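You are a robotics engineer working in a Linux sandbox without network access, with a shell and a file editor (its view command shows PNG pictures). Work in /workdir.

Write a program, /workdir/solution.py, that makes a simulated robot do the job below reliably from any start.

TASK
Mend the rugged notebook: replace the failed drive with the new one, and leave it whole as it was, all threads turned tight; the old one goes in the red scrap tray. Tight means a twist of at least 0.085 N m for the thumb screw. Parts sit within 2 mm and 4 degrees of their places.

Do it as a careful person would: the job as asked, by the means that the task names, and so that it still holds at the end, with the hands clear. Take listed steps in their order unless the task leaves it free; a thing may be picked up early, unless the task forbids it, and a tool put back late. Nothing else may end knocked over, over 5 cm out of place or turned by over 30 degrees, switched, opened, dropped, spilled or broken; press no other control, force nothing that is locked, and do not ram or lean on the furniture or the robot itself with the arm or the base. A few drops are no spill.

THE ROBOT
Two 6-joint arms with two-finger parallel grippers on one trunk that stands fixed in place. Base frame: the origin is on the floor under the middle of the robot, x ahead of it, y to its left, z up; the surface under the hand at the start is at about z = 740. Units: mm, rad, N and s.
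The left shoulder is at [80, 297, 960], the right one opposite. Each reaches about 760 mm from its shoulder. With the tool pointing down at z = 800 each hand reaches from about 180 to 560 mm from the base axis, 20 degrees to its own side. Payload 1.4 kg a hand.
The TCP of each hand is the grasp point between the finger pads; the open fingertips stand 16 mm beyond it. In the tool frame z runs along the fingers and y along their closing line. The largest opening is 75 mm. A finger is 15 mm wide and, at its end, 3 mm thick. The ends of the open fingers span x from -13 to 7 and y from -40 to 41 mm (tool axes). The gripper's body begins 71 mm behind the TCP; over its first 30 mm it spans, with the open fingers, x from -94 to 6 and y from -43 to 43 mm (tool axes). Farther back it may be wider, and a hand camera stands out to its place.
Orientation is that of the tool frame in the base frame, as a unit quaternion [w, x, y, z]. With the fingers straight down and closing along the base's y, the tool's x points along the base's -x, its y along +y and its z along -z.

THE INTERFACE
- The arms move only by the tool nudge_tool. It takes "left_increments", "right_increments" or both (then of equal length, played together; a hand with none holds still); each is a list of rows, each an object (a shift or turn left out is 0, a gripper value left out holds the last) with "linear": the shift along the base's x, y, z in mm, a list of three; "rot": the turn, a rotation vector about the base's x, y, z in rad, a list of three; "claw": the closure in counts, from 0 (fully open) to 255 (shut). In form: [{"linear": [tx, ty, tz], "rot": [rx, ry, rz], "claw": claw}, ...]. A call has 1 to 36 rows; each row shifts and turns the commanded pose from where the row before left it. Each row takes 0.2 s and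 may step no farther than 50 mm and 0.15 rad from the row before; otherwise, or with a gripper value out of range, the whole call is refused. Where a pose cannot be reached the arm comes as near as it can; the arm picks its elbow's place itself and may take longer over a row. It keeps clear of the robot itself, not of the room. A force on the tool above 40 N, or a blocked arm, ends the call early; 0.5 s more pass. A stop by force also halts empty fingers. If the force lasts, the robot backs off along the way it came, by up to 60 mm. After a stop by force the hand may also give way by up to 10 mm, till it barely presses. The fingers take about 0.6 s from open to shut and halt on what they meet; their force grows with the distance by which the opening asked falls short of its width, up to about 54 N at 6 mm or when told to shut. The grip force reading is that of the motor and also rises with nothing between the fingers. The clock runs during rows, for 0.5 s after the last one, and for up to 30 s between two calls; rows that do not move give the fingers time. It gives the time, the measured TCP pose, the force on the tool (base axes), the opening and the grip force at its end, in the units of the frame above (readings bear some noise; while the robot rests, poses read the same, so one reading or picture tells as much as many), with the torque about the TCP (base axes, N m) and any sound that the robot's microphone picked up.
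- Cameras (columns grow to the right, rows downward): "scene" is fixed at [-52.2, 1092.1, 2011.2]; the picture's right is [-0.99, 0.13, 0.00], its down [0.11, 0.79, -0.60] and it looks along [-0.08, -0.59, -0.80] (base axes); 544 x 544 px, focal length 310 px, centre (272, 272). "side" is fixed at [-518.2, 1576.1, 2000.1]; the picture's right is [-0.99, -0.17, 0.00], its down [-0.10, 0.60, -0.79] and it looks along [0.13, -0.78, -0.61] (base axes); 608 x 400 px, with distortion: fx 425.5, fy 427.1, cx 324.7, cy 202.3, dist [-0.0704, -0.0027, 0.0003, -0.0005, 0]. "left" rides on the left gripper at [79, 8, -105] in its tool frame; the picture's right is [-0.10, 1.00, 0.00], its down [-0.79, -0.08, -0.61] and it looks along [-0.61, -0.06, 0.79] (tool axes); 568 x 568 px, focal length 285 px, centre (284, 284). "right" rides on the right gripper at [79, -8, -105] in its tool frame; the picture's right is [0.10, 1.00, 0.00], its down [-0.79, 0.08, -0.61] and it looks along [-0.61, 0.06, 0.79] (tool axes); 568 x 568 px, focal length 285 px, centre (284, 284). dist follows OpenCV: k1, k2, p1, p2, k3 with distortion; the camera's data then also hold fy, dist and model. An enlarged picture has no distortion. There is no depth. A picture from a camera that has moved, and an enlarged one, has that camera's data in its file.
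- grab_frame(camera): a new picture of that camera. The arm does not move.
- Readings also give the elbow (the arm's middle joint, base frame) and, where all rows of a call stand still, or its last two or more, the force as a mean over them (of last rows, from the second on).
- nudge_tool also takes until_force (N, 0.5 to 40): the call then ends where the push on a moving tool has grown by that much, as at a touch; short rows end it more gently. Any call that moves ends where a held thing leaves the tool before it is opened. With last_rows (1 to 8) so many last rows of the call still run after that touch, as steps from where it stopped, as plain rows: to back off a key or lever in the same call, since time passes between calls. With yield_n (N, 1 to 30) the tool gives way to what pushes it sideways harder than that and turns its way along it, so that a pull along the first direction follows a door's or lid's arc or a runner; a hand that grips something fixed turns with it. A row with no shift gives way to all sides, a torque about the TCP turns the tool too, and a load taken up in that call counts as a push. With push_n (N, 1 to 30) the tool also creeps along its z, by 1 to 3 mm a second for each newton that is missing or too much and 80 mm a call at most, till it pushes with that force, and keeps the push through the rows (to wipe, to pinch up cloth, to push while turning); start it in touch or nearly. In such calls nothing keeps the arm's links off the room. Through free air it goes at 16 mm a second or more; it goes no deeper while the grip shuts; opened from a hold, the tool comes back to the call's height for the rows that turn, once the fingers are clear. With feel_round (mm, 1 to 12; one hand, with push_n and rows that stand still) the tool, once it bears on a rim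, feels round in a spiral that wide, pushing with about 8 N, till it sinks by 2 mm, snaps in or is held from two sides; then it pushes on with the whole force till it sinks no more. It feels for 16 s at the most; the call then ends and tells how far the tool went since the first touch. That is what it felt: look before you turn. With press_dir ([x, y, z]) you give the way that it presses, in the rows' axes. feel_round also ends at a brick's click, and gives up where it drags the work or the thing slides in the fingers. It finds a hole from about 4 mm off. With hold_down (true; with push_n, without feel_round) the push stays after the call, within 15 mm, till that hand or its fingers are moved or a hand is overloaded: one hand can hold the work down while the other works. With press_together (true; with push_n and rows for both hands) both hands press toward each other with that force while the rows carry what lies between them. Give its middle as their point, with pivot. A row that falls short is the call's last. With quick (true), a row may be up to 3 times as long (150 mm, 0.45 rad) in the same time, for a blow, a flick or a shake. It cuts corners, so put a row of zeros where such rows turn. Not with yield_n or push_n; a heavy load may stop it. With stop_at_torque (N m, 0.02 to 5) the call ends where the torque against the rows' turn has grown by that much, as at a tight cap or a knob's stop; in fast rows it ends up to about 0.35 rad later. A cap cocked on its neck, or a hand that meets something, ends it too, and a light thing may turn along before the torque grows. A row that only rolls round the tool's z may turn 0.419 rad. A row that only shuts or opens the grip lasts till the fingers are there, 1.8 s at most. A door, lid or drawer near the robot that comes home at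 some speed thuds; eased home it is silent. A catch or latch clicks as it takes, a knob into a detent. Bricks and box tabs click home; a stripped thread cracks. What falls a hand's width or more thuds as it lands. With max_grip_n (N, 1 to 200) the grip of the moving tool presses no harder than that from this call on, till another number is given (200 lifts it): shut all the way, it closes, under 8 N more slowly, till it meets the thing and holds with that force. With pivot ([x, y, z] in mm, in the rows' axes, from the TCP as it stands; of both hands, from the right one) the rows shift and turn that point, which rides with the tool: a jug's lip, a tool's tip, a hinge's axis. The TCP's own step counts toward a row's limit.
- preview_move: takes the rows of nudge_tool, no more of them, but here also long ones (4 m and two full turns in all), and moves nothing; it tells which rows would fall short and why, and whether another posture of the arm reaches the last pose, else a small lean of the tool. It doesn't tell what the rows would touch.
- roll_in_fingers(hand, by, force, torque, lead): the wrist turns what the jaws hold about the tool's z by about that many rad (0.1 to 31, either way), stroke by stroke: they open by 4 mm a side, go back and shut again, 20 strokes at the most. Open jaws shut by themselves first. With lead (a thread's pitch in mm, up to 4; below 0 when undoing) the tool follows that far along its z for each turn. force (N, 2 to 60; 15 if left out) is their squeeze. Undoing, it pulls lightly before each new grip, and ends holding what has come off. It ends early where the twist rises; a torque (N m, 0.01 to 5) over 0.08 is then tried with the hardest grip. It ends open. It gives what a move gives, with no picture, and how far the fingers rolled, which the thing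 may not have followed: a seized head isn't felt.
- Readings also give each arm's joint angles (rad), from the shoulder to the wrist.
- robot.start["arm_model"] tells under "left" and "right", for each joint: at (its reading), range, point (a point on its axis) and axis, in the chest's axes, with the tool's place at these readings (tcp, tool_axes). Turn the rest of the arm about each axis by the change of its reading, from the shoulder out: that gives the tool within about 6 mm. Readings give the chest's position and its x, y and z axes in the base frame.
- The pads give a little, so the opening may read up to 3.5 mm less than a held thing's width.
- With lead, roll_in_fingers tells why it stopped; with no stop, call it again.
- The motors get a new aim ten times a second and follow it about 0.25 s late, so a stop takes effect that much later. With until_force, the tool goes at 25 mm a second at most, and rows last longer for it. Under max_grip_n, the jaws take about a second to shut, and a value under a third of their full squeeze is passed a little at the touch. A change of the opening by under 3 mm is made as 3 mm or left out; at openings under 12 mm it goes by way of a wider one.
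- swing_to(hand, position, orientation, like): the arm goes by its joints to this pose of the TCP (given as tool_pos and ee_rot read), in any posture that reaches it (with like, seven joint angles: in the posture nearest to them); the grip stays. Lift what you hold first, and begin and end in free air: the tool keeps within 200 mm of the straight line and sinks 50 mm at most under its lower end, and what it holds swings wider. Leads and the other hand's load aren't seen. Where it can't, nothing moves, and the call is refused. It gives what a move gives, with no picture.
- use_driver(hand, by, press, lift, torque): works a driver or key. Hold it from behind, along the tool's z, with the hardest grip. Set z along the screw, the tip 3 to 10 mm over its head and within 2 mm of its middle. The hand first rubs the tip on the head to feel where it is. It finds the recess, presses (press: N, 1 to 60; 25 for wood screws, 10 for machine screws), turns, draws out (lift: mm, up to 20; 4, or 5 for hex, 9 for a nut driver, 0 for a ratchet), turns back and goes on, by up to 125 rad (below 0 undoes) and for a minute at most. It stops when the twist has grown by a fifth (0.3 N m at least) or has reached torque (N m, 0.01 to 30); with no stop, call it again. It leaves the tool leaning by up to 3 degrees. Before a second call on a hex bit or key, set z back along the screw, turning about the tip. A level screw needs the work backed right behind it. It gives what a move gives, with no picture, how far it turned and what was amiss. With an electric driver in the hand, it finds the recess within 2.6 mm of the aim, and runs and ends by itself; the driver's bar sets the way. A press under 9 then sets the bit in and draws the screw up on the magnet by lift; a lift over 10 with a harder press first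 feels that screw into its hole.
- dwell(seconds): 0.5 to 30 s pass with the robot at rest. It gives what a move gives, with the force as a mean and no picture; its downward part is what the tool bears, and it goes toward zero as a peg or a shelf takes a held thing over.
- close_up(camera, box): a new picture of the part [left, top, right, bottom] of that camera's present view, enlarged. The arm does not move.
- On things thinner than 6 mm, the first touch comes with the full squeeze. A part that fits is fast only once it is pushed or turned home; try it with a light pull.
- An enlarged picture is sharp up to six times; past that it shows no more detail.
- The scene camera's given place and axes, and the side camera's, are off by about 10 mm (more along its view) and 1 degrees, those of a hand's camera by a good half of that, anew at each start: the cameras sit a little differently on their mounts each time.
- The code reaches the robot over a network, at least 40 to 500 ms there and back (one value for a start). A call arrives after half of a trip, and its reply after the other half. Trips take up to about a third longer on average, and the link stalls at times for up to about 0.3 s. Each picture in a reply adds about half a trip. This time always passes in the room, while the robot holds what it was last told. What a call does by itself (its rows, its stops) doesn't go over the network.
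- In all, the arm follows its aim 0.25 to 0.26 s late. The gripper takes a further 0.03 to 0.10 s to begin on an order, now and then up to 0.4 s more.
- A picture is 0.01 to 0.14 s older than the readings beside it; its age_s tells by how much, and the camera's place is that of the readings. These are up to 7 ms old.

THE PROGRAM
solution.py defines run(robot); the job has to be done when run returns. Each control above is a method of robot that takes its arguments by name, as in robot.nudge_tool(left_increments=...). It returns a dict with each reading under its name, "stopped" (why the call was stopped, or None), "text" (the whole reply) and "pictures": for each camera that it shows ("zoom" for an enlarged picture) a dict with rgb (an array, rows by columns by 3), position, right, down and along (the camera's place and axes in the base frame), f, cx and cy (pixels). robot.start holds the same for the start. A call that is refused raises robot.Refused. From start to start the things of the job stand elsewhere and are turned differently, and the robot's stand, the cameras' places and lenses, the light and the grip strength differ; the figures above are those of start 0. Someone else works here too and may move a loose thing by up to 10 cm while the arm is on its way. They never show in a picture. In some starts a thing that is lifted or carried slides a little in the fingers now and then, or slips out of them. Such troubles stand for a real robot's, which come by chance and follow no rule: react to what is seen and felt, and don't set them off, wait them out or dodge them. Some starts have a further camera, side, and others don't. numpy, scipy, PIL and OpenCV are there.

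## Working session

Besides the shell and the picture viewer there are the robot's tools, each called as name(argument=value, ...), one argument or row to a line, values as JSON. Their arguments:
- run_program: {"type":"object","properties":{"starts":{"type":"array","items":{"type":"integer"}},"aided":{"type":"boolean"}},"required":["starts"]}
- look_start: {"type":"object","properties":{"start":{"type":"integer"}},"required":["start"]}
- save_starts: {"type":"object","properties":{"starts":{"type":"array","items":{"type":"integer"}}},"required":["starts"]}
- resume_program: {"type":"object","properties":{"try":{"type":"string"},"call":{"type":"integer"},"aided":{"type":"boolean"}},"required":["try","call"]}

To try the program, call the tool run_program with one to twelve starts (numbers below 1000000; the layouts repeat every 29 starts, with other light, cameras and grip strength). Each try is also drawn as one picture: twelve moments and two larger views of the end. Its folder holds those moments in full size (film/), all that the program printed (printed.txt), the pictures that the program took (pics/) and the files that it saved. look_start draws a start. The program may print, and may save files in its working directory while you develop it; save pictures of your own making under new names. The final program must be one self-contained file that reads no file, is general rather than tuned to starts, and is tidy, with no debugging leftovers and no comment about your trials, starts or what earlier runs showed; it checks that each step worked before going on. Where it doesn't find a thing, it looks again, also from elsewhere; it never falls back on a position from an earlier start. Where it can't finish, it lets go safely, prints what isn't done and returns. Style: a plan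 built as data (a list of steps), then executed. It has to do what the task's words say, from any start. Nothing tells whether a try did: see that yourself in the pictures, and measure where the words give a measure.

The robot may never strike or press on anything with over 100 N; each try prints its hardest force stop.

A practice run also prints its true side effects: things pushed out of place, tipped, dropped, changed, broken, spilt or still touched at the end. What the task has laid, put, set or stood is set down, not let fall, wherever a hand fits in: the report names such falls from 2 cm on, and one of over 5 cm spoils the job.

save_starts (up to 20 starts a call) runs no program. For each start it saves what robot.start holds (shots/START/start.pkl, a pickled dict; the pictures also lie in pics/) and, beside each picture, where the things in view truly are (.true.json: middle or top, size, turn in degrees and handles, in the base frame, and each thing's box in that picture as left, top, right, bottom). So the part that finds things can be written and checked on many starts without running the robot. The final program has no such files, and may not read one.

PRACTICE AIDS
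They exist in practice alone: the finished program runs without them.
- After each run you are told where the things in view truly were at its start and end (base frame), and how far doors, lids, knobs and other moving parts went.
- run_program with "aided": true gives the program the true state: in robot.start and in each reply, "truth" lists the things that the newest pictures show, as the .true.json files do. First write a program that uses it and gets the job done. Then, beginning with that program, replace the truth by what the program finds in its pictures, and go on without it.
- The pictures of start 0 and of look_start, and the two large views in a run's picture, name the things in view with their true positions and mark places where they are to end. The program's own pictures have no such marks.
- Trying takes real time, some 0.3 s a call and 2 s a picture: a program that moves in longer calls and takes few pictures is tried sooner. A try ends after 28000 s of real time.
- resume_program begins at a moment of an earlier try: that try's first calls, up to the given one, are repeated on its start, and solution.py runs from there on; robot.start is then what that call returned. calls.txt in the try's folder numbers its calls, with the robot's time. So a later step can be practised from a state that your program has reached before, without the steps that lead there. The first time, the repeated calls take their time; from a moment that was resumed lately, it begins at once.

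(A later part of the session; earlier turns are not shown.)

```bash
cd /workdir && cat src/job.py
```

```text
# ---------------------------------------------------------------- the skills

QUARTER = np.pi / 2
PITCH, THREAD = 0.7, 5.0        # of a thumb screw: mm a turn, and how far it runs in at most
LOOSE, HEAD = 4.2, 12.8         # how high it stands when it is free, and its width in the jaws
LIGHT, FIRM = 22, 200           # squeezes, N
DRIVE_GRIPS = (0, 0, 10.8), [(-QUARTER, 5.2), (QUARTER, 5.2), (0, 22), (np.pi, 22)]
GRIPS = {   # the spot that the fingertips reach down to; for each way of taking the thing, the hand's yaw and the width
    "battery": ((0, 0, 19.8), [(-QUARTER, 51.6), (QUARTER, 51.6)]),
    "cover": ((0, 0, 4.8), [(-QUARTER, 11.6), (QUARTER, 11.6)]),
    "caddy": ((0, -39.4, 13.2), [(0, 5), (np.pi, 5)]),
    "old drive": DRIVE_GRIPS, "new drive": DRIVE_GRIPS,
    **dict.fromkeys(HOLES, ((0, 0, 1), [(0, HEAD)]))}
TILTS = (0.25, 0.35, 0.45, 0.0, 0.55, 0.65, 0.72, 0.8, 0.87)
ENTRY = {   # how far over its seat a part first meets it, and how far over it the part may rest till it is pressed home
    "battery": (18.5, 8), "cover": (5.5, 2.5), "caddy": (10, 2.5), "new drive": (6.5, 3), "block": (8, 4),
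    **dict.fromkeys(HOLES, (3.8, 2))}
CLIPPED = ("battery", "old drive", "new drive")
RIM = (-52, -131, 46)       # where the other hand holds the notebook down
LEFT_AREA, RIGHT_AREA = (-60, 200), (-140, -220)    # beside the notebook: where parts wait, where they change hands
SAFE = BENCH + 75
ATTEMPTS = 5


class Unseen(Trouble):
    """A picture doesn't show a thing where it should be."""

    def __init__(self, part, hand):
        super().__init__(f"I don't see the {part.name} where it should be")
        self.part, self.hand = part, hand


def pinching(spot, yaw, tilt):
    """The tool pose whose fingertips reach down to a spot and close on what stands on it."""
    T = pointing((0, 0, 0), yaw, tilt)
    T[:3, 3] = np.array(spot) - [*apply(T, (0.5, 0, 12.5))[:2], apply(T, [(6, 0, 16), (-6, 0, 16)])[:, 2].min()]
    return T


class Job(World):

    # -- getting about

    def held(self, hand):
        return next((part for part in self.parts.values() if part.hand is hand), None)

    def fly(self, hand, T, opening=None):
        """Goes to pose T over everything that stands on the bench."""
        part = self.held(hand)
        low = apply(part.at, part.corners) if part else np.array([(0, 0, 20)])
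        ends = [raised(end, max(SAFE - apply(end, low)[:, 2].min(), 0)) for end in (hand.pose, T)]
        stops = [stop for stop, before in zip([*ends, T], [hand.pose, *ends]) if norm(gap(stop, before) * [1, 1, 1, 99, 99, 99]) > 2]
        hand.travel(*stops, speed=110 if part else 170, opening=opening)

    def retire(self, hand):
        """Takes a hand out of the other's way."""
        T = pointing((310, 420 * hand.side, 980), 0, 0.2)
        if norm(gap(T, hand.pose)[:3]) > 30:
            self.fly(hand, T)

    def hover(self, hand, place, height=240, yaw=0.0, tilt=0.05):
        """Brings a hand high over a place on the bench, or as near to that as it can, leaning toward the place."""
        T = pointing((max(place[0] - 30, 260), place[1], BENCH + height), yaw, tilt)
        bearing = hand.bearing(T)
        nearer = [placed(*place[:2], BENCH, bearing) @ pointing((-30 - 300 * lean, 0, height), 0, lean) for lean in (0.2, 0.35, 0.5, 0.7)]
        self.retire(hand.other)
        self.fly(hand, next(filter(hand.reaches, [T, *nearer]), nearer[-1]))

    def see(self, hand, *needed):
        for part in self.look(hand, *needed):
            raise Unseen(part, hand)

    def align(self, hand, part, aim, within, **where):
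        """Looks and corrects in turn till the tool is at the pose that aim() gives."""
        for _ in range(4):
            before = aim()
            self.see(hand, part)
            was = hand.links
            miss = hand.settle(aim(), within, **where)
            note("  align", miss, gap(aim(), hand.pose) * DEG)
            if np.abs(hand.links - was).max() < 0.01 and norm(gap(aim(), before)[:3]) < 1:
                return

    # -- finding

    def calibrate(self, hand):
        """Finds how the camera truly sits on the gripper, from the fingertips before the wall."""
        for height, tilt in ((1080, 1.15), (1120, 1.25), (1150, 1.05)):
            hand.travel(pointing((380, 300 * hand.side, height), 0, tilt), speed=200)
            rays, tips = [], []
            for opening in (25, OPEN):
                hand.drive([], opening=opening, still=3)
                view = View(self.robot.close_up(camera=hand.name, box=[150, 130, 430, 410])["pictures"]["zoom"])
                rays += [view.rays(pixel)[:2] for pixel in fingertips(view)]
                tips += [(6, side * (hand.opening / 2 + 1.57), 15.5) for side in (-1, 1)]

            def misses(step):
                at = apply(inv(moved(hand.mount, step)), tips)
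                return np.r_[1400 * (at[:, :2] / at[:, 2:] - rays).ravel(), step[:3] / 6, step[3:] / 0.01]

            fit = least_squares(misses, np.zeros(6)) if len(rays) == len(tips) else None
            note("calibrate", fit and fit.cost, fit and fit.x * DEG)
            if fit and fit.cost < 20:
                hand.mount = moved(hand.mount, fit.x)
                return
        raise Trouble(f"I don't see the {hand.name} fingertips")

    def find(self, part, hand, place, within=300, levels=(BENCH,), poses=()):
        """Looks for a thing round a place, from one side after the other."""
        for offset in ((0, 0), (70, 0), (0, 110), (0, -110), (-70, 0), (120, 100), (120, -100)):
            self.hover(hand, np.add(place[:2], offset))
            if self.spot(part, hand, place, within, levels, poses):
                return
        raise Trouble(f"I don't find the {part.name}")

    def survey(self):
        for hand in self.hands:
            self.calibrate(hand)
        self.notebook.at = pose()
        for name in SEATS.keys() - {"new drive"}:
            self.seat(self.parts[name], Site(self.notebook, SEATS[name]))
        self.find(self.notebook, self.left, (410, 190))
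        for hand, place, *how in ((self.left, (20, 0, 0), 160, 0, 0.2), (self.left, (30, 20, 0), 120, -QUARTER, 0.25),
                                  (self.right, (-70, -130, 0), 190, 0.7, 0.3), (self.right, (-10, -120, 0), 110, 0.7, 0.7)):
            self.hover(hand, apply(self.notebook.at, place), *how)
            self.see(hand, self.notebook)

    def sites(self, hand, area, part, yaws):
        """Yields free places on the bench for a thing, the nearest to an area first; looks farther if need be."""
        middle, bare = apply(self.notebook.at, (*area, 0)), 0
        for ahead, aside in ((0, 50), (110, 110), (0, 160)):
            self.hover(hand, middle + (ahead, aside * hand.side, 0))
            points, seen = self.bare(hand, self.view(hand))
            bare, found = bare | seen, []
            if part.base is self.bench:
                bare[part.covers(points, 10)] = 1
            for yaw in yaws:
                outline = apply(placed(0, 0, 0, yaw), part.corners + 12 * np.sign(part.corners))[:, :2] / CELL + 40
                kernel = cv2.fillConvexPoly(np.zeros((81, 81), np.uint8), cv2.convexHull(np.int32(outline.round())), 1)
                free = points[::3, ::3][cv2.erode(bare, kernel)[::3, ::3] > 0]
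                found += [(norm(at - middle), placed(*at[:2], 0, yaw + yaw_of(self.notebook.at))) for at in free]
            note("sites", len(found))
            yield from (Site(self.bench, T) for _, T in sorted(found, key=lambda pair: pair[0])[:200])

    # -- taking

    def grips(self, part, hand, T):
        """The ways (the tool's pose on the thing, the width) in which a hand can hold a thing that is at pose T."""
        spot, ways = GRIPS[part.name]
        for tilts in (TILTS[:4], TILTS[4:]):
            for (yaw, width), tilt in product(ways, tilts):
                if self.reaches(hand, T @ pinching(spot, yaw, tilt)):
                    yield pinching(spot, yaw, tilt), width

    def reaches(self, hand, T):
        """Whether a hand can come down to pose T, clear of the things round it."""
        clear = not any(part.nears(apply(T, HULL)) for part in self.parts.values() if part.base or part is self.bench)
        return clear and hand.reaches(T) and hand.reaches(raised(T, 70))

    def route(self, part, hands, sites, start=None):
        """The hand, the grip, its width and the first of these sites to which it can take a thing; None if there is none."""
        for hand in hands:
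            grips = list(self.grips(part, hand, part.at if start is None else start))
            for site in sites if grips else ():
                for grip, width in grips:
                    if self.reaches(hand, site.base.at @ site.at @ grip):
                        return hand, grip, width, site
        return None

    def socket(self, base, T):
        """The site for a screw at pose T on a thing, turned so that it faces the left arm."""
        return Site(base, T @ placed(0, 0, 0, self.left.bearing(base.at @ T) - yaw_of(base.at @ T)))

    def grasp(self, part, hand, grip, width):
        self.retire(hand.other)
        self.fly(hand, raised(part.at @ grip, 60), OPEN)
        self.see(hand, part)
        hand.travel(raised(part.at @ grip, 20), speed=70)
        self.align(hand, part, lambda: raised(part.at @ grip, 18), 1.0)
        hand.press(part.at @ grip, 0 if part.name in HOLES else 1, 25, width + 12)
        note("  at grip", gap(hand.pose, part.at @ grip) * DEG, hand.force)
        if part.name in HOLES:
            self.look(hand)
        hand.jaws(0, LIGHT if part.name in HOLES else FIRM)
        note("  shut", hand.opening, gap(hand.pose, part.at @ grip) * DEG)
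        require(-3.5 < hand.opening - width < 1.5, f"the fingers have missed the {part.name}")
        self.attach(part, hand)
        hand.heard = ""
        if part.hidden:
            self.define(part, pose(gap(part.at, inv(grip))[:3] * [1, 0, 1]) @ inv(grip), 0, np.zeros(6), hand)
            note("  in hand", gap(part.at, inv(grip))[:3])
        else:
            self.look(hand)

    def lift(self, part):
        """Lifts a thing that should be free; one that is still held isn't forced."""
        hand, start = part.hand, part.hand.pose
        if part.origin.base is self.notebook:
            hand.drive(hand.line(raised(start, 16), 20), 0, still=2)
            note("  lifted", gap(hand.pose, start) * DEG, hand.force)
            if hand.pose[2, 3] < start[2, 3] + 4:
                hand.press(start, 0)
                self.release(part, part.origin)
                if part.name in HOLES:
                    self.undo(part.name)
                raise Trouble(f"the {part.name} doesn't come up")
        hand.drive(hand.line(raised(start, 35), 30), 0, still=1)
        hand.expect_load(2)

    def pull(self, part):
        """Pulls a clipped part straight up, while the other hand holds the notebook down."""
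        hand, other = part.hand, part.hand.other
        hold = pinching(RIM, other.bearing(self.notebook.at @ pose(RIM)) - yaw_of(self.notebook.at) - 0.1, 0.85)
        other.jaws(0)
        self.fly(other, self.notebook.at @ moved(hold, (-30, -35, 40)))
        self.look(other)
        other.travel(raised(self.notebook.at @ hold, 12), raised(self.notebook.at @ hold, 7), speed=60)
        other.settle(raised(self.notebook.at @ hold, 5), 2.5)
        other.press(self.notebook.at @ hold, 20)
        note("  holding", gap(other.pose, self.notebook.at @ hold) * DEG, other.force)
        start = hand.pose
        try:
            hand.drive(hand.line(raised(start, 65), 25), 0, still=2)
            note("  pulled", gap(hand.pose, start) * DEG, hand.force)
            if hand.pose[2, 3] < start[2, 3] + 40:
                hand.press(start, 0)
                raise Trouble(f"the {part.name} doesn't come out")
        finally:
            other.press(self.notebook.at @ hold, 0, start=20)
            other.travel(raised(self.notebook.at @ hold, 12), self.notebook.at @ moved(hold, (-30, -35, 40)), speed=80)
            self.retire(other)
            self.loosen(self.notebook, 1)
        hand.expect_load(2)

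    # -- putting

    def holding(self, part, site, height=0):
        """The tool's pose with a held thing so high over a site."""
        return raised(site.base.at @ site.at, height) @ inv(part.at)

    def release(self, part, site):
        hand = part.hand
        self.rest(part, site.base, site.at[2, 3])
        self.withdraw(hand)

    def withdraw(self, hand):
        hand.jaws(hand.opening + 13)
        hand.expect_load(0)
        hand.drive(hand.line(raised(hand.pose, 25), 50), still=1)
        hand.travel(raised(hand.pose, 25), opening=OPEN)

    def put(self, part, site):
        """Sets a held thing down."""
        hand = part.hand
        self.fly(hand, self.holding(part, site, 45))
        self.see(hand, part, *({site.base} & {self.parts["tray"]}))
        hand.travel(self.holding(part, site, 25), speed=50)
        self.look(hand)
        hand.settle(self.holding(part, site, 22), 2, point=part.at[:3, 3])
        hand.press(self.holding(part, site), 2, 25)
        note("  put", gap(hand.pose, self.holding(part, site)) * DEG, hand.force)
        require(gap(hand.pose, self.holding(part, site))[2] < 6, f"the {part.name} doesn't come down to its place")
        self.release(part, site)
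        self.see(hand, part)

    def offset(self, part, seat):
        """How far a part lies beside a seat, and how high over it its highest corner is."""
        T = inv(seat.base.at @ seat.at) @ part.pose
        note("  offset", gap(T, pose()) * DEG, apply(T, part.corners)[:, 2].max())
        return norm(T[:2, 3]), apply(T, part.corners)[:, 2].max()

    def depth(self, part, seat):
        """How far a held part, which may have nudged what it goes into, has still to go down."""
        self.loosen(seat.base, 1 if part.name in HOLES else 0.2)
        self.look(part.hand)
        return self.offset(part, seat)[1]

    def lower(self, part, seat):
        """Lowers a held part into its seat."""
        hand, (entry, proud) = part.hand, ENTRY.get(seat.base.name, ENTRY[part.name])
        self.fly(hand, self.holding(part, seat, entry + 25))
        self.see(hand, seat.base, part)
        mark(self, "over " + part.name + seat.base.name)
        for shift in (0, 1.2, -1.2, 0, 2.4, -2.4):
            point = part.at[:3, 3]
            way = hand.sweep(point) / hand.sweep(point)[2]

            def aim():
                beside = (seat.base.at @ seat.at)[:3, 0] * (shift if part.hidden else 0)
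                return moved(self.holding(part, seat, entry), beside + 3.5 * way)

            hand.travel(raised(aim(), 1), speed=40)
            self.align(hand, part, aim, 0.5 if part.hidden else 0.7, span=np.abs(part.corners).max(), point=point, way=way)
            hand.dip(gap(part.pose, seat.base.at @ seat.at)[2] - entry + 5.5, point)
            if part.hidden or self.depth(part, seat) < entry - 1.8:
                hand.press(self.holding(part, seat), 3, 15)
                if self.depth(part, seat) < proud:
                    return
        raise Trouble(f"the {part.name} doesn't go into its seat")

    def click(self, part, seat):
        """Presses a clip-in part till it is heard to snap home, or else withstands a light pull."""
        hand = part.hand
        for force in (16, 24, 31):
            hand.press(self.holding(part, seat), force)
            note("  pressed", force, gap(hand.pose, self.holding(part, seat)) * DEG, hand.force, hand.heard)
            hand.press(self.holding(part, seat), 0, start=force)
            if "snap" in hand.heard:
                return
        start = hand.pose
        hand.drive(hand.line(raised(start, 8), 20), 0, still=2)
        note("  tried", gap(hand.pose, start) * DEG, hand.force)
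        require(hand.pose[2, 3] < start[2, 3] + 3, f"the {part.name} doesn't snap home")
        hand.press(start, 0)

    def insert(self, part, seat):
        hand = part.hand
        if "snap" not in hand.heard:
            self.lower(part, seat)
            if part.name in CLIPPED:
                self.click(part, seat)
        self.release(part, seat)
        self.loosen(seat.base, 0.5)
        self.see(hand, part)
        beside, over = self.offset(part, seat)
        require(beside < (2 if seat.base is self.notebook else 3.5) and over < 2, f"the {part.name} doesn't sit in its place")

    def carry(self, part, hands, sites):
        """Takes a thing to the first of these sites that suits; goes on with one that is on its way already."""
        if part.hand is None:
            route = self.route(part, hands, sites)
            require(route, f"I find no way for the {part.name}")
            hand, grip, width, part.goal = route
            note("route", part.name, hand.name, width, np.arccos(-grip[2, 2]), part.goal.base.name, part.goal.at[:3, 3], yaw_of(part.goal.at))
            clipped = part.name in CLIPPED and self.seated(part, 10)
            self.grasp(part, hand, grip, width)
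            (self.pull if clipped else self.lift)(part)
        (self.insert if part.goal.base.name in ("notebook", "block") else self.put)(part, part.goal)

    def seated(self, part, within):
        """Whether a part lies this near to its seat in the notebook."""
        return part.base is self.notebook and norm(gap(part.at, self.notebook.at @ SEATS[part.name])[:3]) < within

    def deliver(self, part, sites, last):
        """Takes a thing to one of these sites; where no hand can do that alone, the last hand takes over on the bench."""
        hands = [self.left] if part.base is self.notebook or last is self.left else self.hands
        if part.goal.base is self.bench if part.hand else not self.route(part, hands, sites):
            stops = self.sites(self.right, RIGHT_AREA, part, np.arange(-1.5, 1.6, 0.5))
            self.carry(part, [last.other], (stop for stop in stops if self.route(part, [last], sites, stop.base.at @ stop.at)))
            hands = [last]
        self.carry(part, hands, sites)

    # -- screws

    def stroke(self, hand, seat):
        """The tilt, and the yaws from and to, with which the hand turns a screw farthest in one stroke."""
        bearing, best = hand.bearing(seat) - yaw_of(seat), (0,)
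        for tilt in (0.25, 0.35, 0.45, 0.55, 0.65, 0.72):
            ends = []
            for way in SIDES:
                yaws = bearing + way * np.arange(0, 1.55, 0.1)
                ends += list(takewhile(lambda yaw: hand.reaches(seat @ pinching((0, 0, 20), yaw, tilt)), yaws))[-1:]
            if ends:
                best = max(best, (ends[0] - ends[1] - 1.5 * tilt, tilt, ends[1], ends[0]))
        require(best[0] > 0, "a screw is out of reach")
        return best[1:]

    def work(self, screw, way):
        """Turns a thumb screw, stroke by stroke: out till it is free (way 1), or in till it is tight (way -1)."""
        hand = self.left
        self.retire(self.right)
        tilt, *ends = self.stroke(hand, self.notebook.at @ SEATS[screw.name])
        begin, end = ends[::way]
        note("stroke", tilt, begin, end)

        def grip(yaw, height):
            return self.notebook.at @ SEATS[screw.name] @ pinching((0, 0, 1 + height), yaw, tilt)

        def arc(first, last, height, pace, hop=0):
            shares = np.linspace(0, 1, int(abs(last - first) / pace) + 2)[1:]
            return hand.track(grip(first + (last - first) * s, height + hop * abs(np.sin(np.pi * s)) ** 0.5) for s in shares)

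        def inspect(first, last):
            self.seat(screw, self.socket(self.notebook, raised(SEATS[screw.name], THREAD / 2)), (0.7, 0.7, 3, 0.05, 0.05, 0.01))
            hand.travel(grip(first, 24), opening=50)
            self.see(hand, self.notebook)
            hand.drive(arc(first, last, 24, 0.28), still=3, quick=True)
            self.see(hand, screw)
            note("  screw", gap(screw.at, self.notebook.at @ SEATS[screw.name]) * DEG, truths())
            return (inv(self.notebook.at @ SEATS[screw.name]) @ screw.at)[2, 3]

        def turn(height, squeeze):
            quick = bool(0.3 < height < THREAD - 1.2)
            hand.drive(arc(begin, end, height, 0.28 if quick else 0.14), 2.5, 0, still=1, max_grip_n=squeeze, quick=quick)
            width, twist = hand.opening, hand.torque[2]
            note("  turn" if way > 0 else "  screwed", height, squeeze, width, twist, gap(hand.pose, grip(end, height))[:3])
            require(abs(width - HEAD) < 2, f"the fingers have missed the {screw.name}")
            hand.drive(arc(end, begin, height, 0.28, 3), opening=26, still=1, quick=True)
            note("     back", gap(hand.pose, grip(begin, height))[:3])
            return twist

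        self.fly(hand, grip(end, 24))
        height = np.clip(inspect(end, begin) * (1 if way > 0 else 1.4), 0, THREAD)
        strokes = int(((THREAD - height if way > 0 else height) / PITCH + 0.3) * 2 * np.pi / abs(end - begin)) + 1
        hand.settle(grip(begin, 20), 1.2)
        hand.drive(hand.line(grip(begin, height), 30), opening=26, still=1)
        twists = []
        for count in range(strokes):
            height = np.clip(height + (end - begin) / 2 / np.pi * PITCH, 0, THREAD)
            twists.append(turn(height, FIRM if way > 0 and count == 0 else LIGHT))
        if way < 0:
            free, tight = np.median(twists[:5]), 0
            for _ in range(10):
                tight = tight + 1 if turn(0, FIRM) > free + 0.1 else 0
                if tight == 2:
                    break
            require(tight == 2, f"the {screw.name} doesn't get tight")
        hand.drive(hand.line(grip(begin, 24), 50), still=1)
        height = inspect(begin, end)
        require(height > THREAD / 2 if way > 0 else height < 1.5, f"the {screw.name} hasn't run its whole way")

    # -- the steps of the plan

    def undo(self, name):
        self.work(self.parts[name], 1)

    def tighten(self, name):
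        screw = self.parts[name]
        if not self.seated(screw, THREAD + 3):
            self.deliver(screw, [self.socket(self.notebook, raised(SEATS[name], LOOSE))], self.left)
        self.work(screw, -1)

    def stow(self, name):
        self.carry(self.parts[name], [self.left], [self.socket(self.parts["block"], placed(0, HOLES[name], 16))])

    def remove(self, name):
        self.carry(self.parts[name], [self.left], self.sites(self.left, LEFT_AREA, self.parts[name], (QUARTER, 0)))

    def seek(self, name, place):
        self.find(self.parts[name], self.right, apply(self.notebook.at, (*place, 0)))

    def install(self, name):
        self.deliver(self.parts[name], [Site(self.notebook, SEATS[name])], self.left)

    def scrap(self, name):
        spots = [Site(self.parts["tray"], placed(x, y, 4, yaw)) for x, y in ((0, 0), (-11, -14), (11, 14)) for yaw in (0, np.pi)]
        self.deliver(self.parts[name], spots, self.right)

    # -- mishaps

    def recover(self, trouble):
        """Frees the hands, and looks for what has slipped out of them or isn't where it was."""
        for hand in self.hands:
            part = self.held(hand)
            if part and hand.opening < 2:
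                self.drop(part)
            elif part and norm(gap(hand.pose, self.holding(part, part.origin))[:3]) < 6:
                self.release(part, part.origin)
            elif not part and hand.pose[2, 3] < SAFE:
                self.withdraw(hand)
        if isinstance(trouble, Unseen) and not trouble.part.hand:
            part, hand = trouble.part, trouble.hand
            if part.base is self.notebook:
                self.find(self.notebook, hand, self.notebook.at[:3, 3], 150)
            if part.base is not self.notebook or part.name in GRIPS and self.look(hand, part):
                self.find(part, hand, part.at[:3, 3], 150, {BENCH, round(part.at[2, 3] / 3 - BENCH / 3) * 3 + BENCH})

    def drop(self, part):
        """Looks for a thing that has slipped out of the fingers, below where that happened."""
        hand, fell, origin = part.hand, part.pose, part.origin.base.at @ part.origin.at
        self.suppose(part, placed(*fell[:2, 3], BENCH, yaw_of(fell)), hand, True)
        self.withdraw(hand)
        middle = (fell[:3, 3] + origin[:3, 3]) / 2
        self.find(part, hand, middle, norm(fell[:3, 3] - middle) + 80, (BENCH + 10, BENCH + 38), [raised(origin, 3)])

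    def attempt(self, action, *arguments):
        """Does a step of the plan, anew after each mishap; tells whether it is done."""
        trouble = None
        for _ in range(ATTEMPTS):
            try:
                if trouble:
                    self.recover(trouble)
                action(self, *arguments)
                return True
            except Trouble as mishap:
                print(mishap)
                mark(self, f"trouble{Spy.n}")
                trouble = mishap
        return False


PLAN = [
    ("find the notebook", Job.survey),
    ("find the screw block", Job.seek, "block", (-25, -265)),
    ("take out the battery", Job.remove, "battery"),
    ("undo the cover's left screw", Job.undo, "left screw"),
    ("put it in the block", Job.stow, "left screw"),
    ("undo the cover's right screw", Job.undo, "right screw"),
    ("put it in the block", Job.stow, "right screw"),
    ("take off the cover", Job.remove, "cover"),
    ("undo the caddy's screw", Job.undo, "inner screw"),
    ("put it in the block", Job.stow, "inner screw"),
    ("take off the caddy", Job.remove, "caddy"),
    ("find the new drive", Job.seek, "new drive", (-140, -280)),
    ("find the scrap tray", Job.seek, "tray", (60, -300)),
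    ("put the failed drive in the tray", Job.scrap, "old drive"),
    ("fit the new drive", Job.install, "new drive"),
    ("fit the caddy", Job.install, "caddy"),
    ("fit the caddy's screw and tighten it", Job.tighten, "inner screw"),
    ("fit the cover", Job.install, "cover"),
    ("fit the cover's left screw and tighten it", Job.tighten, "left screw"),
    ("fit the cover's right screw and tighten it", Job.tighten, "right screw"),
    ("fit the battery", Job.install, "battery"),
]
```

```bash
cd /workdir && cat src/world.py && cat src/model.py
```

```text
# ---------------------------------------------------------------- what is known of the hands and the things

FLAT = np.array([1, 1, 0, 0, 0, 1])
CELL = 4.0      # mm from point to point of the map of the bench
MET = 0.4       # the least share of a thing's edges that a picture has to bear out
SEATED = (0.8, 0.8, 0.3, 0.003, 0.003, 0.008)       # the spread of a part's pose in its seat
BASES = ("notebook", "tray", "block")

Site = namedtuple("Site", "base at")


class Part:
    def __init__(self, name, boxes, slot):
        self.name, self.boxes, self.rows, self.slot = name, boxes, edge_points(boxes), slot
        self.at = None                          # its pose: in the tool's frame while a hand holds it
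        self.hand, self.base = None, None       # what holds it, or what it rests on
        self.origin, self.goal = None, None     # the sites that it is being taken from and to
        self.body = boxes[boxes[:, 1] < 150] if name == "notebook" else boxes
        self.corners = np.array(list(product(*((self.body[:, k].min(), self.body[:, k + 1].max()) for k in (0, 2)), [0])))

    @property
    def pose(self):
        return self.hand.pose @ self.at if self.hand else self.at

    @property
    def hidden(self):
        """The fingers leave too little of a screw to be seen."""
        return self.hand and self.name in HOLES

    def covers(self, points, margin=0):
        local = apply(inv(self.at), points)
        return ((local > self.corners[0] - margin) & (local < self.corners[-1] + margin))[..., :2].all(-1)

    def nears(self, points):
        """Whether any of these points is too low over it, or too near beside it."""
        local = apply(inv(self.at), points)[:, None]
        return ((local > self.boxes[:, 0:6:2] - [18, 18, 99]) & (local < self.boxes[:, 1:6:2] + [18, 18, 9])).all(-1).any()


class World:
    """The hands' errors and the things' poses, with one joint doubt (covariance) that each picture narrows."""

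    def __init__(self, robot):
        self.robot = robot
        self.hands = self.left, self.right = Hand(robot, "left"), Hand(robot, "right")
        self.left.other, self.right.other = self.right, self.left
        self.slots = {hand: slice(15 * k, 15 * k + 15) for k, hand in enumerate(self.hands)}
        self.parts = {name: Part(name, boxes, slice(30 + 6 * k, 36 + 6 * k)) for k, (name, boxes) in enumerate(SHAPES.items())}
        self.size = 30 + 6 * len(SHAPES)
        self.doubt = np.zeros((self.size, self.size))
        self.bench, self.notebook = self.parts["bench"], self.parts["notebook"]
        self.bench.at = placed(0, 0, BENCH)

    def own(self, part):
        return np.eye(self.size)[part.slot]

    def riding(self, hand, T):
        """How a frame at pose T in the tool's follows the errors."""
        return carried(T) @ hand.sway() @ np.eye(self.size)[self.slots[hand]]

    def relative(self, part, hand):
        """A thing's pose in the tool's frame, and how that follows the errors."""
        if part.hand:
            return part.at, self.own(part)
        T = inv(hand.pose) @ part.at
        return T, self.own(part) - self.riding(hand, T)

    def age(self):
        for hand, slot in self.slots.items():
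            self.doubt[slot, slot] += np.diag(hand.wander)
            hand.wander = np.zeros(15)

    def define(self, part, T, follows, spread, holder):
        """Gives a thing a new pose, whose error follows the others' and has a spread of its own."""
        self.age()
        change = np.eye(self.size)
        change[part.slot] = follows
        self.doubt = change @ self.doubt @ change.T
        self.doubt[part.slot, part.slot] += np.diag(np.square(spread))
        part.at, part.hand, part.base = (T, holder, None) if holder in self.hands else (T, None, holder)

    def seat(self, part, site, spread=SEATED):
        """Takes a thing to be at a site."""
        self.define(part, site.base.at @ site.at, carried(site.at) @ self.own(site.base), spread, site.base)

    def attach(self, part, hand):
        part.origin = Site(part.base, inv(part.base.at) @ part.at)
        self.define(part, *self.relative(part, hand), (1.0, 1.0, 1.0, 0.015, 0.015, 0.015), hand)

    def rest(self, part, base, height):
        """A held thing now rests on another."""
        T = inv(base.at) @ part.pose
        T = placed(*T[:2, 3], height, yaw_of(T))
        follows = np.where(FLAT[:, None], self.own(part) + self.riding(part.hand, part.at), carried(T) @ self.own(base))
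        self.define(part, base.at @ T, follows, (1.5, 1.5, 0.3, 0.003, 0.003, 0.02), base)

    def suppose(self, part, T, hand, askew):
        """Puts a thing at pose T, as this hand's picture suggests: known beside the hand, not by itself."""
        base = next((other for other in map(self.parts.get, BASES) if other.base and other.covers(T[:3, 3])
                     and other is not part and T[2, 3] > other.at[2, 3] + 2), self.bench)
        follows = self.riding(hand, inv(hand.pose) @ T) * (1 if askew else FLAT[:, None])
        self.define(part, T, follows, (5, 5, 8, 0.12, 0.12, 0.06) if askew else (4, 4, 0.2, 0.002, 0.002, 0.05), base)

    def loosen(self, part, shift):
        """Allows for a thing, with all that rests on it, to have moved by about so many mm."""
        follows = np.zeros((self.size, 6))
        for other in self.parts.values():
            if other.at is not None and part in (other, other.base):
                follows[other.slot] = carried(inv(part.at) @ other.at)
        spread = shift * np.repeat([1, 1 / np.abs(part.corners).max()], 3) * (1 if part.hand else 0.1 + 0.9 * FLAT)
        self.doubt = self.doubt + follows * spread ** 2 @ follows.T

    def shift(self, step):
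        for hand, slot in self.slots.items():
            hand.error = hand.error + step[slot]
        for part in self.parts.values():
            if part.at is not None:
                part.at = stepped(part.at, step[part.slot])

    def snapshot(self):
        self.age()
        return (self.doubt.copy(), [hand.error for hand in self.hands],
                [(part.at, part.hand, part.base) for part in self.parts.values()])

    def restore(self, snapshot):
        self.doubt = snapshot[0].copy()
        for hand, error in zip(self.hands, snapshot[1]):
            hand.error = error
        for part, state in zip(self.parts.values(), snapshot[2]):
            part.at, part.hand, part.base = state

    # -- pictures

    def view(self, hand):
        view = View(self.robot.grab_frame(camera=hand.name)["pictures"][hand.name])
        for piece in gripper(hand.opening):
            view.hide(apply(inv(hand.mount), piece), 4)
        for piece in gripper(hand.other.opening):
            piece = apply(inv(hand.pose @ hand.mount) @ hand.other.pose, piece)
            if piece[:, 2].min() > 10:
                view.hide(piece, 12)
        return view

    def outline(self, hand, view, without=()):
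        """The edges that this hand's picture should show, thing by thing."""
        poses = {part: inv(hand.pose @ hand.mount) @ part.pose for part in self.parts.values() if part.at is not None}
        scene = [(part.boxes, T) for part, T in poses.items()]
        edges = {part: Edges(view, np.r_[part.rows, flanks(part.boxes, T)], T, scene) for part, T in poses.items()
                 if part not in without and part.hand is not hand.other and not part.hidden}
        return {part: these for part, these in edges.items() if len(these.points) >= 12}

    def fit(self, hand, view, without=()):
        """Fits hand and things to the picture; gives for each thing in view the share of its edges that are met."""
        self.age()
        total, unsure, camera = np.zeros(self.size), self.doubt, inv(hand.mount)
        for part, edges in sorted(self.outline(hand, view, without).items(), key=lambda pair: -len(pair[1].points)):
            T, follows = self.relative(part, hand)
            slopes, doubt = edges.slopes(camera @ T), follows @ unsure @ follows.T
            if np.sqrt((slopes @ doubt * slopes).sum(1).mean()) > 2:
                step = edges.search(camera @ T, doubt)
                knowledge = follows.T @ slopes.T @ slopes / len(slopes) * 10
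                unsure = np.linalg.solve(np.eye(self.size) + unsure @ knowledge @ follows, unsure)
                self.shift(unsure @ knowledge @ step)
                total += unsure @ knowledge @ step
        for reaches in ((5, 4, 3), (2, 2)):
            outline = self.outline(hand, view, without)
            if not outline:
                return {}
            for reach in reaches:
                misses, own_slopes, slopes = [], [], []
                for part, edges in outline.items():
                    T, follows = self.relative(part, hand)
                    miss, slope = edges.misses(camera @ T, reach)
                    misses.append(miss)
                    own_slopes.append(slope)
                    slopes.append(slope @ follows)
                found = np.isfinite(np.concatenate(misses))
                miss, slope, step = np.concatenate(misses)[found], np.concatenate(slopes)[found], np.zeros(self.size)
                for width in (reach, reach / 2, reach / 4):
                    weighted = slope.T / (1 + ((miss - slope @ step) / max(width, 0.5)) ** 2) ** 2 / PIXEL_DOUBT ** 2
                    doubt = np.linalg.solve(np.eye(self.size) + self.doubt @ weighted @ slope, self.doubt)
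                    step = doubt @ weighted @ (miss + slope @ total) - total
                self.shift(step)
                total += step
        self.doubt = (doubt + doubt.T) / 2
        return {part: share_met(np.abs(miss - slope @ step) < 1.2, own[:, :2], outline[part].weights)
                for part, miss, slope, own in zip(outline, misses, slopes, own_slopes)}

    def look(self, hand, *needed):
        """Narrows the doubt by a new picture; gives those of the needed things that aren't where they should be."""
        view = self.view(hand)
        for part in self.parts.values():
            if part.hand is hand:
                self.loosen(part, 0.5)
        before = self.snapshot()
        met = self.fit(hand, view)
        note("look", met)
        astray = [part for part in met if met[part] < MET and (part in needed or part.hand)]
        if astray:
            self.restore(before)
            for part in astray:
                self.loosen(part, 4)
            loosened = self.snapshot()
            again = self.fit(hand, view)
            note("  loosened", again)
            if all(again.get(part, 0) > MET + 0.1 for part in astray):
                met, before = again, loosened
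        astray = [part for part in met if met[part] < MET]
        if astray:
            self.restore(before)
            met = self.fit(hand, view, astray)
            note("  without", met)
        return [part for part in needed if met.get(part, 0) < MET and not part.hidden]

    def spot(self, part, hand, place, within, levels, poses=()):
        """Looks for a thing near a place: level at one of these heights, or else askew; tells whether it is there."""
        view, before, best = self.view(hand), self.snapshot(), (MET + 0.15, None)
        riders = {other: inv(part.at) @ other.at for other in self.parts.values() if other.base is part}
        sketch = np.vstack([part.body, *(shifted(other.boxes, T[:3, 3]) for other, T in riders.items())])
        guesses = [(1, T) for T in poses]
        for level in levels:
            guesses += match(view, hand.pose @ hand.mount, sketch, placed(*place[:2], level), within)
        for score, T in guesses:
            self.suppose(part, T, hand, len(levels) > 1)
            for other, on in riders.items():
                self.seat(other, Site(part, on))
            met = self.fit(hand, view)
            note("guess", part.name, score, T[:3, 3], yaw_of(T), met, gap(part.at, T) * DEG)
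            best = max(best, (min(met.get(part, 0), 2 * score), self.snapshot()), key=lambda pair: pair[0])
            self.restore(before)
        self.restore(best[1] or before)
        return best[1] is not None

    def bare(self, hand, view):
        """A grid of points on the bench, square with the notebook, and which of them this picture shows as bare mat."""
        cells = np.arange(-600.0, 600.0, CELL)
        points = apply(self.notebook.at, np.dstack([*np.meshgrid(cells, cells), np.zeros((len(cells),) * 2)]))
        at = apply(inv(hand.pose @ hand.mount), points)
        colours = np.log(view.colours(view.pixels(at)) + 8)
        bare = view.shows(view.pixels(at)) & (at[..., 2] > 20) & (colours[..., 2] - colours[..., 0] > 0.22)
        for part in self.parts.values():
            if part.base is not None:
                bare &= ~part.covers(points)
        return points, bare.astype(np.uint8)


def share_met(met, slopes, weights):
    """The share of a thing's edge points that are met, among those that tell of the direction that fits worst."""
    slopes = slopes * weights[:, None] / (norm(slopes, axis=1, keepdims=True) + 0.3)
    overall = 6 * np.average(met, weights=weights ** 2) * np.eye(2)
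    shares = np.linalg.solve(slopes.T @ slopes + 6 * np.eye(2), slopes.T * met @ slopes + overall)
    return np.linalg.eigvals(shares).real.min()
# ---------------------------------------------------------------- the things, as boxes

BENCH = 740.0
MAT, ALLOY, DARK, BLACK = (70, 107, 140), (125, 130, 138), (58, 60, 60), (40, 42, 43)
WHITE, CREAM, YELLOW, WOOD, RED = (200, 200, 198), (212, 202, 158), (215, 185, 45), (150, 120, 88), (165, 45, 42)
STEEL, BEIGE, BRASS, COPPER = (175, 175, 175), (150, 138, 125), (180, 145, 75), (185, 105, 62)
BOARD, GREEN, BLUE = (56, 78, 105), (52, 108, 64), (58, 108, 180)
SOFT, SHARP, ROUND = 0, 1, 2
SIDES = (1, -1)
HOLES = {"left screw": 40, "right screw": 0, "inner screw": -40}      # where along the block each screw waits


def box(x, y, z, colour, edges=SHARP):
    """A number for x or y stands for plus and minus it; one for z for a flat label."""
    x, y = (span if np.ndim(span) else (-span, span) for span in (x, y))
    return [*sorted(x), *sorted(y), *(z if np.ndim(z) else (z, z + 0.002)), *colour, edges]


def disc(x, y, radius, z, colour):
    return box((x - radius, x + radius), (y - radius, y + radius), z, colour, ROUND)


def frame(inner, outer, z, colour):
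    """Four walls between two rectangles, each given by its half sides."""
    return [wall for s in SIDES for wall in (box(outer[0], (s * inner[1], s * outer[1]), z, colour),
                                             box((s * inner[0], s * outer[0]), inner[1], z, colour))]


def corners(inner, outer, begin, z, colour):
    """Four angles between two rectangles."""
    return [wall for a, b in product(SIDES, SIDES) for wall in (
        box((a * begin[0], a * outer[0]), (b * inner[1], b * outer[1]), z, colour),
        box((a * inner[0], a * outer[0]), (b * begin[1], b * inner[1]), z, colour))]


def shifted(boxes, offset):
    return np.array(boxes, float) + np.r_[np.repeat(offset, 2), np.zeros(4)]


def drive(body, label):
    return [box(34.1, (-48.6, 46), (0, 9.6), body), box(34.1, (46, 50), (0, 9.6), YELLOW),
            box(2.6, 11, (9.6, 20.4), BLUE), box((8, 26.2), (-37, 33.1), 9.6, label),
            box((-28.5, -5.3), (-37, 33.1), 9.6, WHITE)]


SHAPES = {name: np.array(boxes, float) for name, boxes in {
    "bench": [box(2000, 2000, (-20, 0), MAT, SOFT)],
    "notebook": [
        *shifted(frame((62.5, 119.5), (66, 130), (6, 46), ALLOY), (26, 0, 0)),
        *(box(107, (s * 130, s * 145), (6, 46), ALLOY) for s in SIDES),
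        *(box(x, 130, (6, 46), ALLOY) for x in ((92, 107), (-45.1, -39.7), (-107, -100))),
        *(box((-100, -45.1), (s * 107.1, s * 130), (6, 46), ALLOY) for s in SIDES),
        box((-100, -45.1), 107.1, (6, 27.3), DARK), box((90.7, 104.4), (37, 83.5), 46, CREAM),
        *(box((a * 90.5, a * 109.5), (b * 128.5, b * 147.5), (6, 56), BLACK, SOFT) for a, b in product(SIDES, SIDES)),
        *(box((x - 8, x + 8), (s * 145, s * 145.01), (26, 34), BLACK) for x in (-40, -10, 25, 55) for s in SIDES),
        box((107, 330), (-170, 250), (0, 7), ALLOY, SOFT), box(121, 159, (0, 6), BLACK, SOFT),
        *(box((a * 80, a * 121), (b * 118, b * 160), (6, 14), WOOD, SOFT) for a, b in product(SIDES, SIDES)),
        *shifted(frame((57.5, 114.1), (62.5, 119.5), (6, 43.1), BLACK), (26, 0, 0)),
        box((-32, 84), (-4.5, 115), (6, 21.6), BOARD), box((-32, 84), (-115, -4.5), (6, 21.6), ALLOY),
        box((47.3, 79.6), (7.2, 76), (25.6 - 1, 25.6), GREEN), box((57.7, 68.8), (16.3, 69.9), 25.6, WHITE),
        box((14.3, 36.1), (35.9, 62), (21.6, 16), COPPER), box((23, 31), (38, 110), (24, 28), COPPER, SOFT),
        box((-28.1, 18.2), (64.8, 111), (21.6, 31.6), ALLOY), disc(-5, 87.9, 20.8, 31.6, DARK),
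        *(disc(76, s * 88, 5.9, (21.6, 43.1), BRASS) for s in SIDES), disc(26, 8, 5.9, (21.6, 30.7), BRASS),
        *shifted([*corners((36.6, 50.9), (38.4, 53.6), (21, 37.5), (21.6, 27.3), BLACK),
                  box(21, (50.9, 53.6), (21.6, 26.1), YELLOW)], (26, -60, 0))],
    "cover": [
        box(61.2, 118, (0, 3.6), DARK), box((-37.4, -15.1), (-99.8, -43.8), 3.6, WHITE),
        box(5.8, 31.6, (3.6, 12.1), BLACK),
        *(box((-49.5, -13.5), (y, y + 2), 3.6, (32, 33, 34)) for y in np.arange(62, 94, 4.5)),
        *(disc(50, s * 88, radius, z, colour) for s in SIDES for radius, z, colour in ((9, 3.6, BEIGE), (3.2, 3.6 + 0.01, BLACK)))],
    "battery": [
        box(26, 104.8, (0, 26.2), DARK), box(23.2, 102.2, (26.2, 28.4), DARK),
        box(7.1, 60, 28.4, YELLOW),
        *(box((26, 46), (s * 36.1, s * 53.9), (18.3, 22), DARK) for s in SIDES)],
    "caddy": [
        *(box((s * 26.8, s * 38.5), (-49.1, 49.1), (11, 12.2), ALLOY) for s in SIDES),
        *(box(26.8, y, (11, 12.2), ALLOY) for y in ((-49.1, -29.8), (37.9, 49.1))),
        *(box((s * 36.5, s * 38.5), 37.5, (0, 11), ALLOY) for s in SIDES),
        *(box((s * 29, s * 36.9), 45.9, 12.2, DARK) for s in SIDES),
        box(8.1, (49.1, 77), (11, 12.2), ALLOY), box(10.9, (-41.9, -36.9), (12.2, 21), BLUE)],
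    "old drive": drive(DARK, RED),
    "new drive": drive((160, 165, 172), GREEN),
    "tray": [*frame((52.7, 72.2), (55.3, 74.4), (0, 20.4), RED), box(52, 72, (0, 4), RED, SOFT)],
    "block": [box(20, 60, (0, 16), WOOD)],
    **{name: [disc(0, 0, 6.9, (0, 8.1), STEEL), disc(0, 0, 2, (-8, 0), STEEL)] for name in HOLES},
}.items()}
SEATS = {"cover": placed(26, 0, 43), "battery": placed(-72.1, 0, 28), "caddy": placed(26, -60, 21),
         "old drive": placed(26, -60, 21), "new drive": placed(26, -60, 21), "inner screw": placed(26, 8, 21 + 12.2),
         "left screw": placed(76, 88, 43 + 3.6), "right screw": placed(76, -88, 43 + 3.6)}


def gripper(opening):
    """The corners of the convex pieces of the gripper, in the tool's frame."""
    tip = [(x, y, z) for x, wide, z in ((7, 3.5, 17), (-7, 3.5, 17), (7, 8, -15), (-34, 8, -15)) for y in (0, wide)]
    root = tip[4:] + [(7, 0, -70), (-80, 0, -70), (7, 38, -66), (7, 38, -72)]
    fingers = [(np.array(piece) + [0, opening / 2, 0]) * [1, side, 1] for piece in (tip, root) for side in SIDES]
    return fingers + [np.array(list(product((7, -94), (55, -55), (-65, -130))), float)]
```

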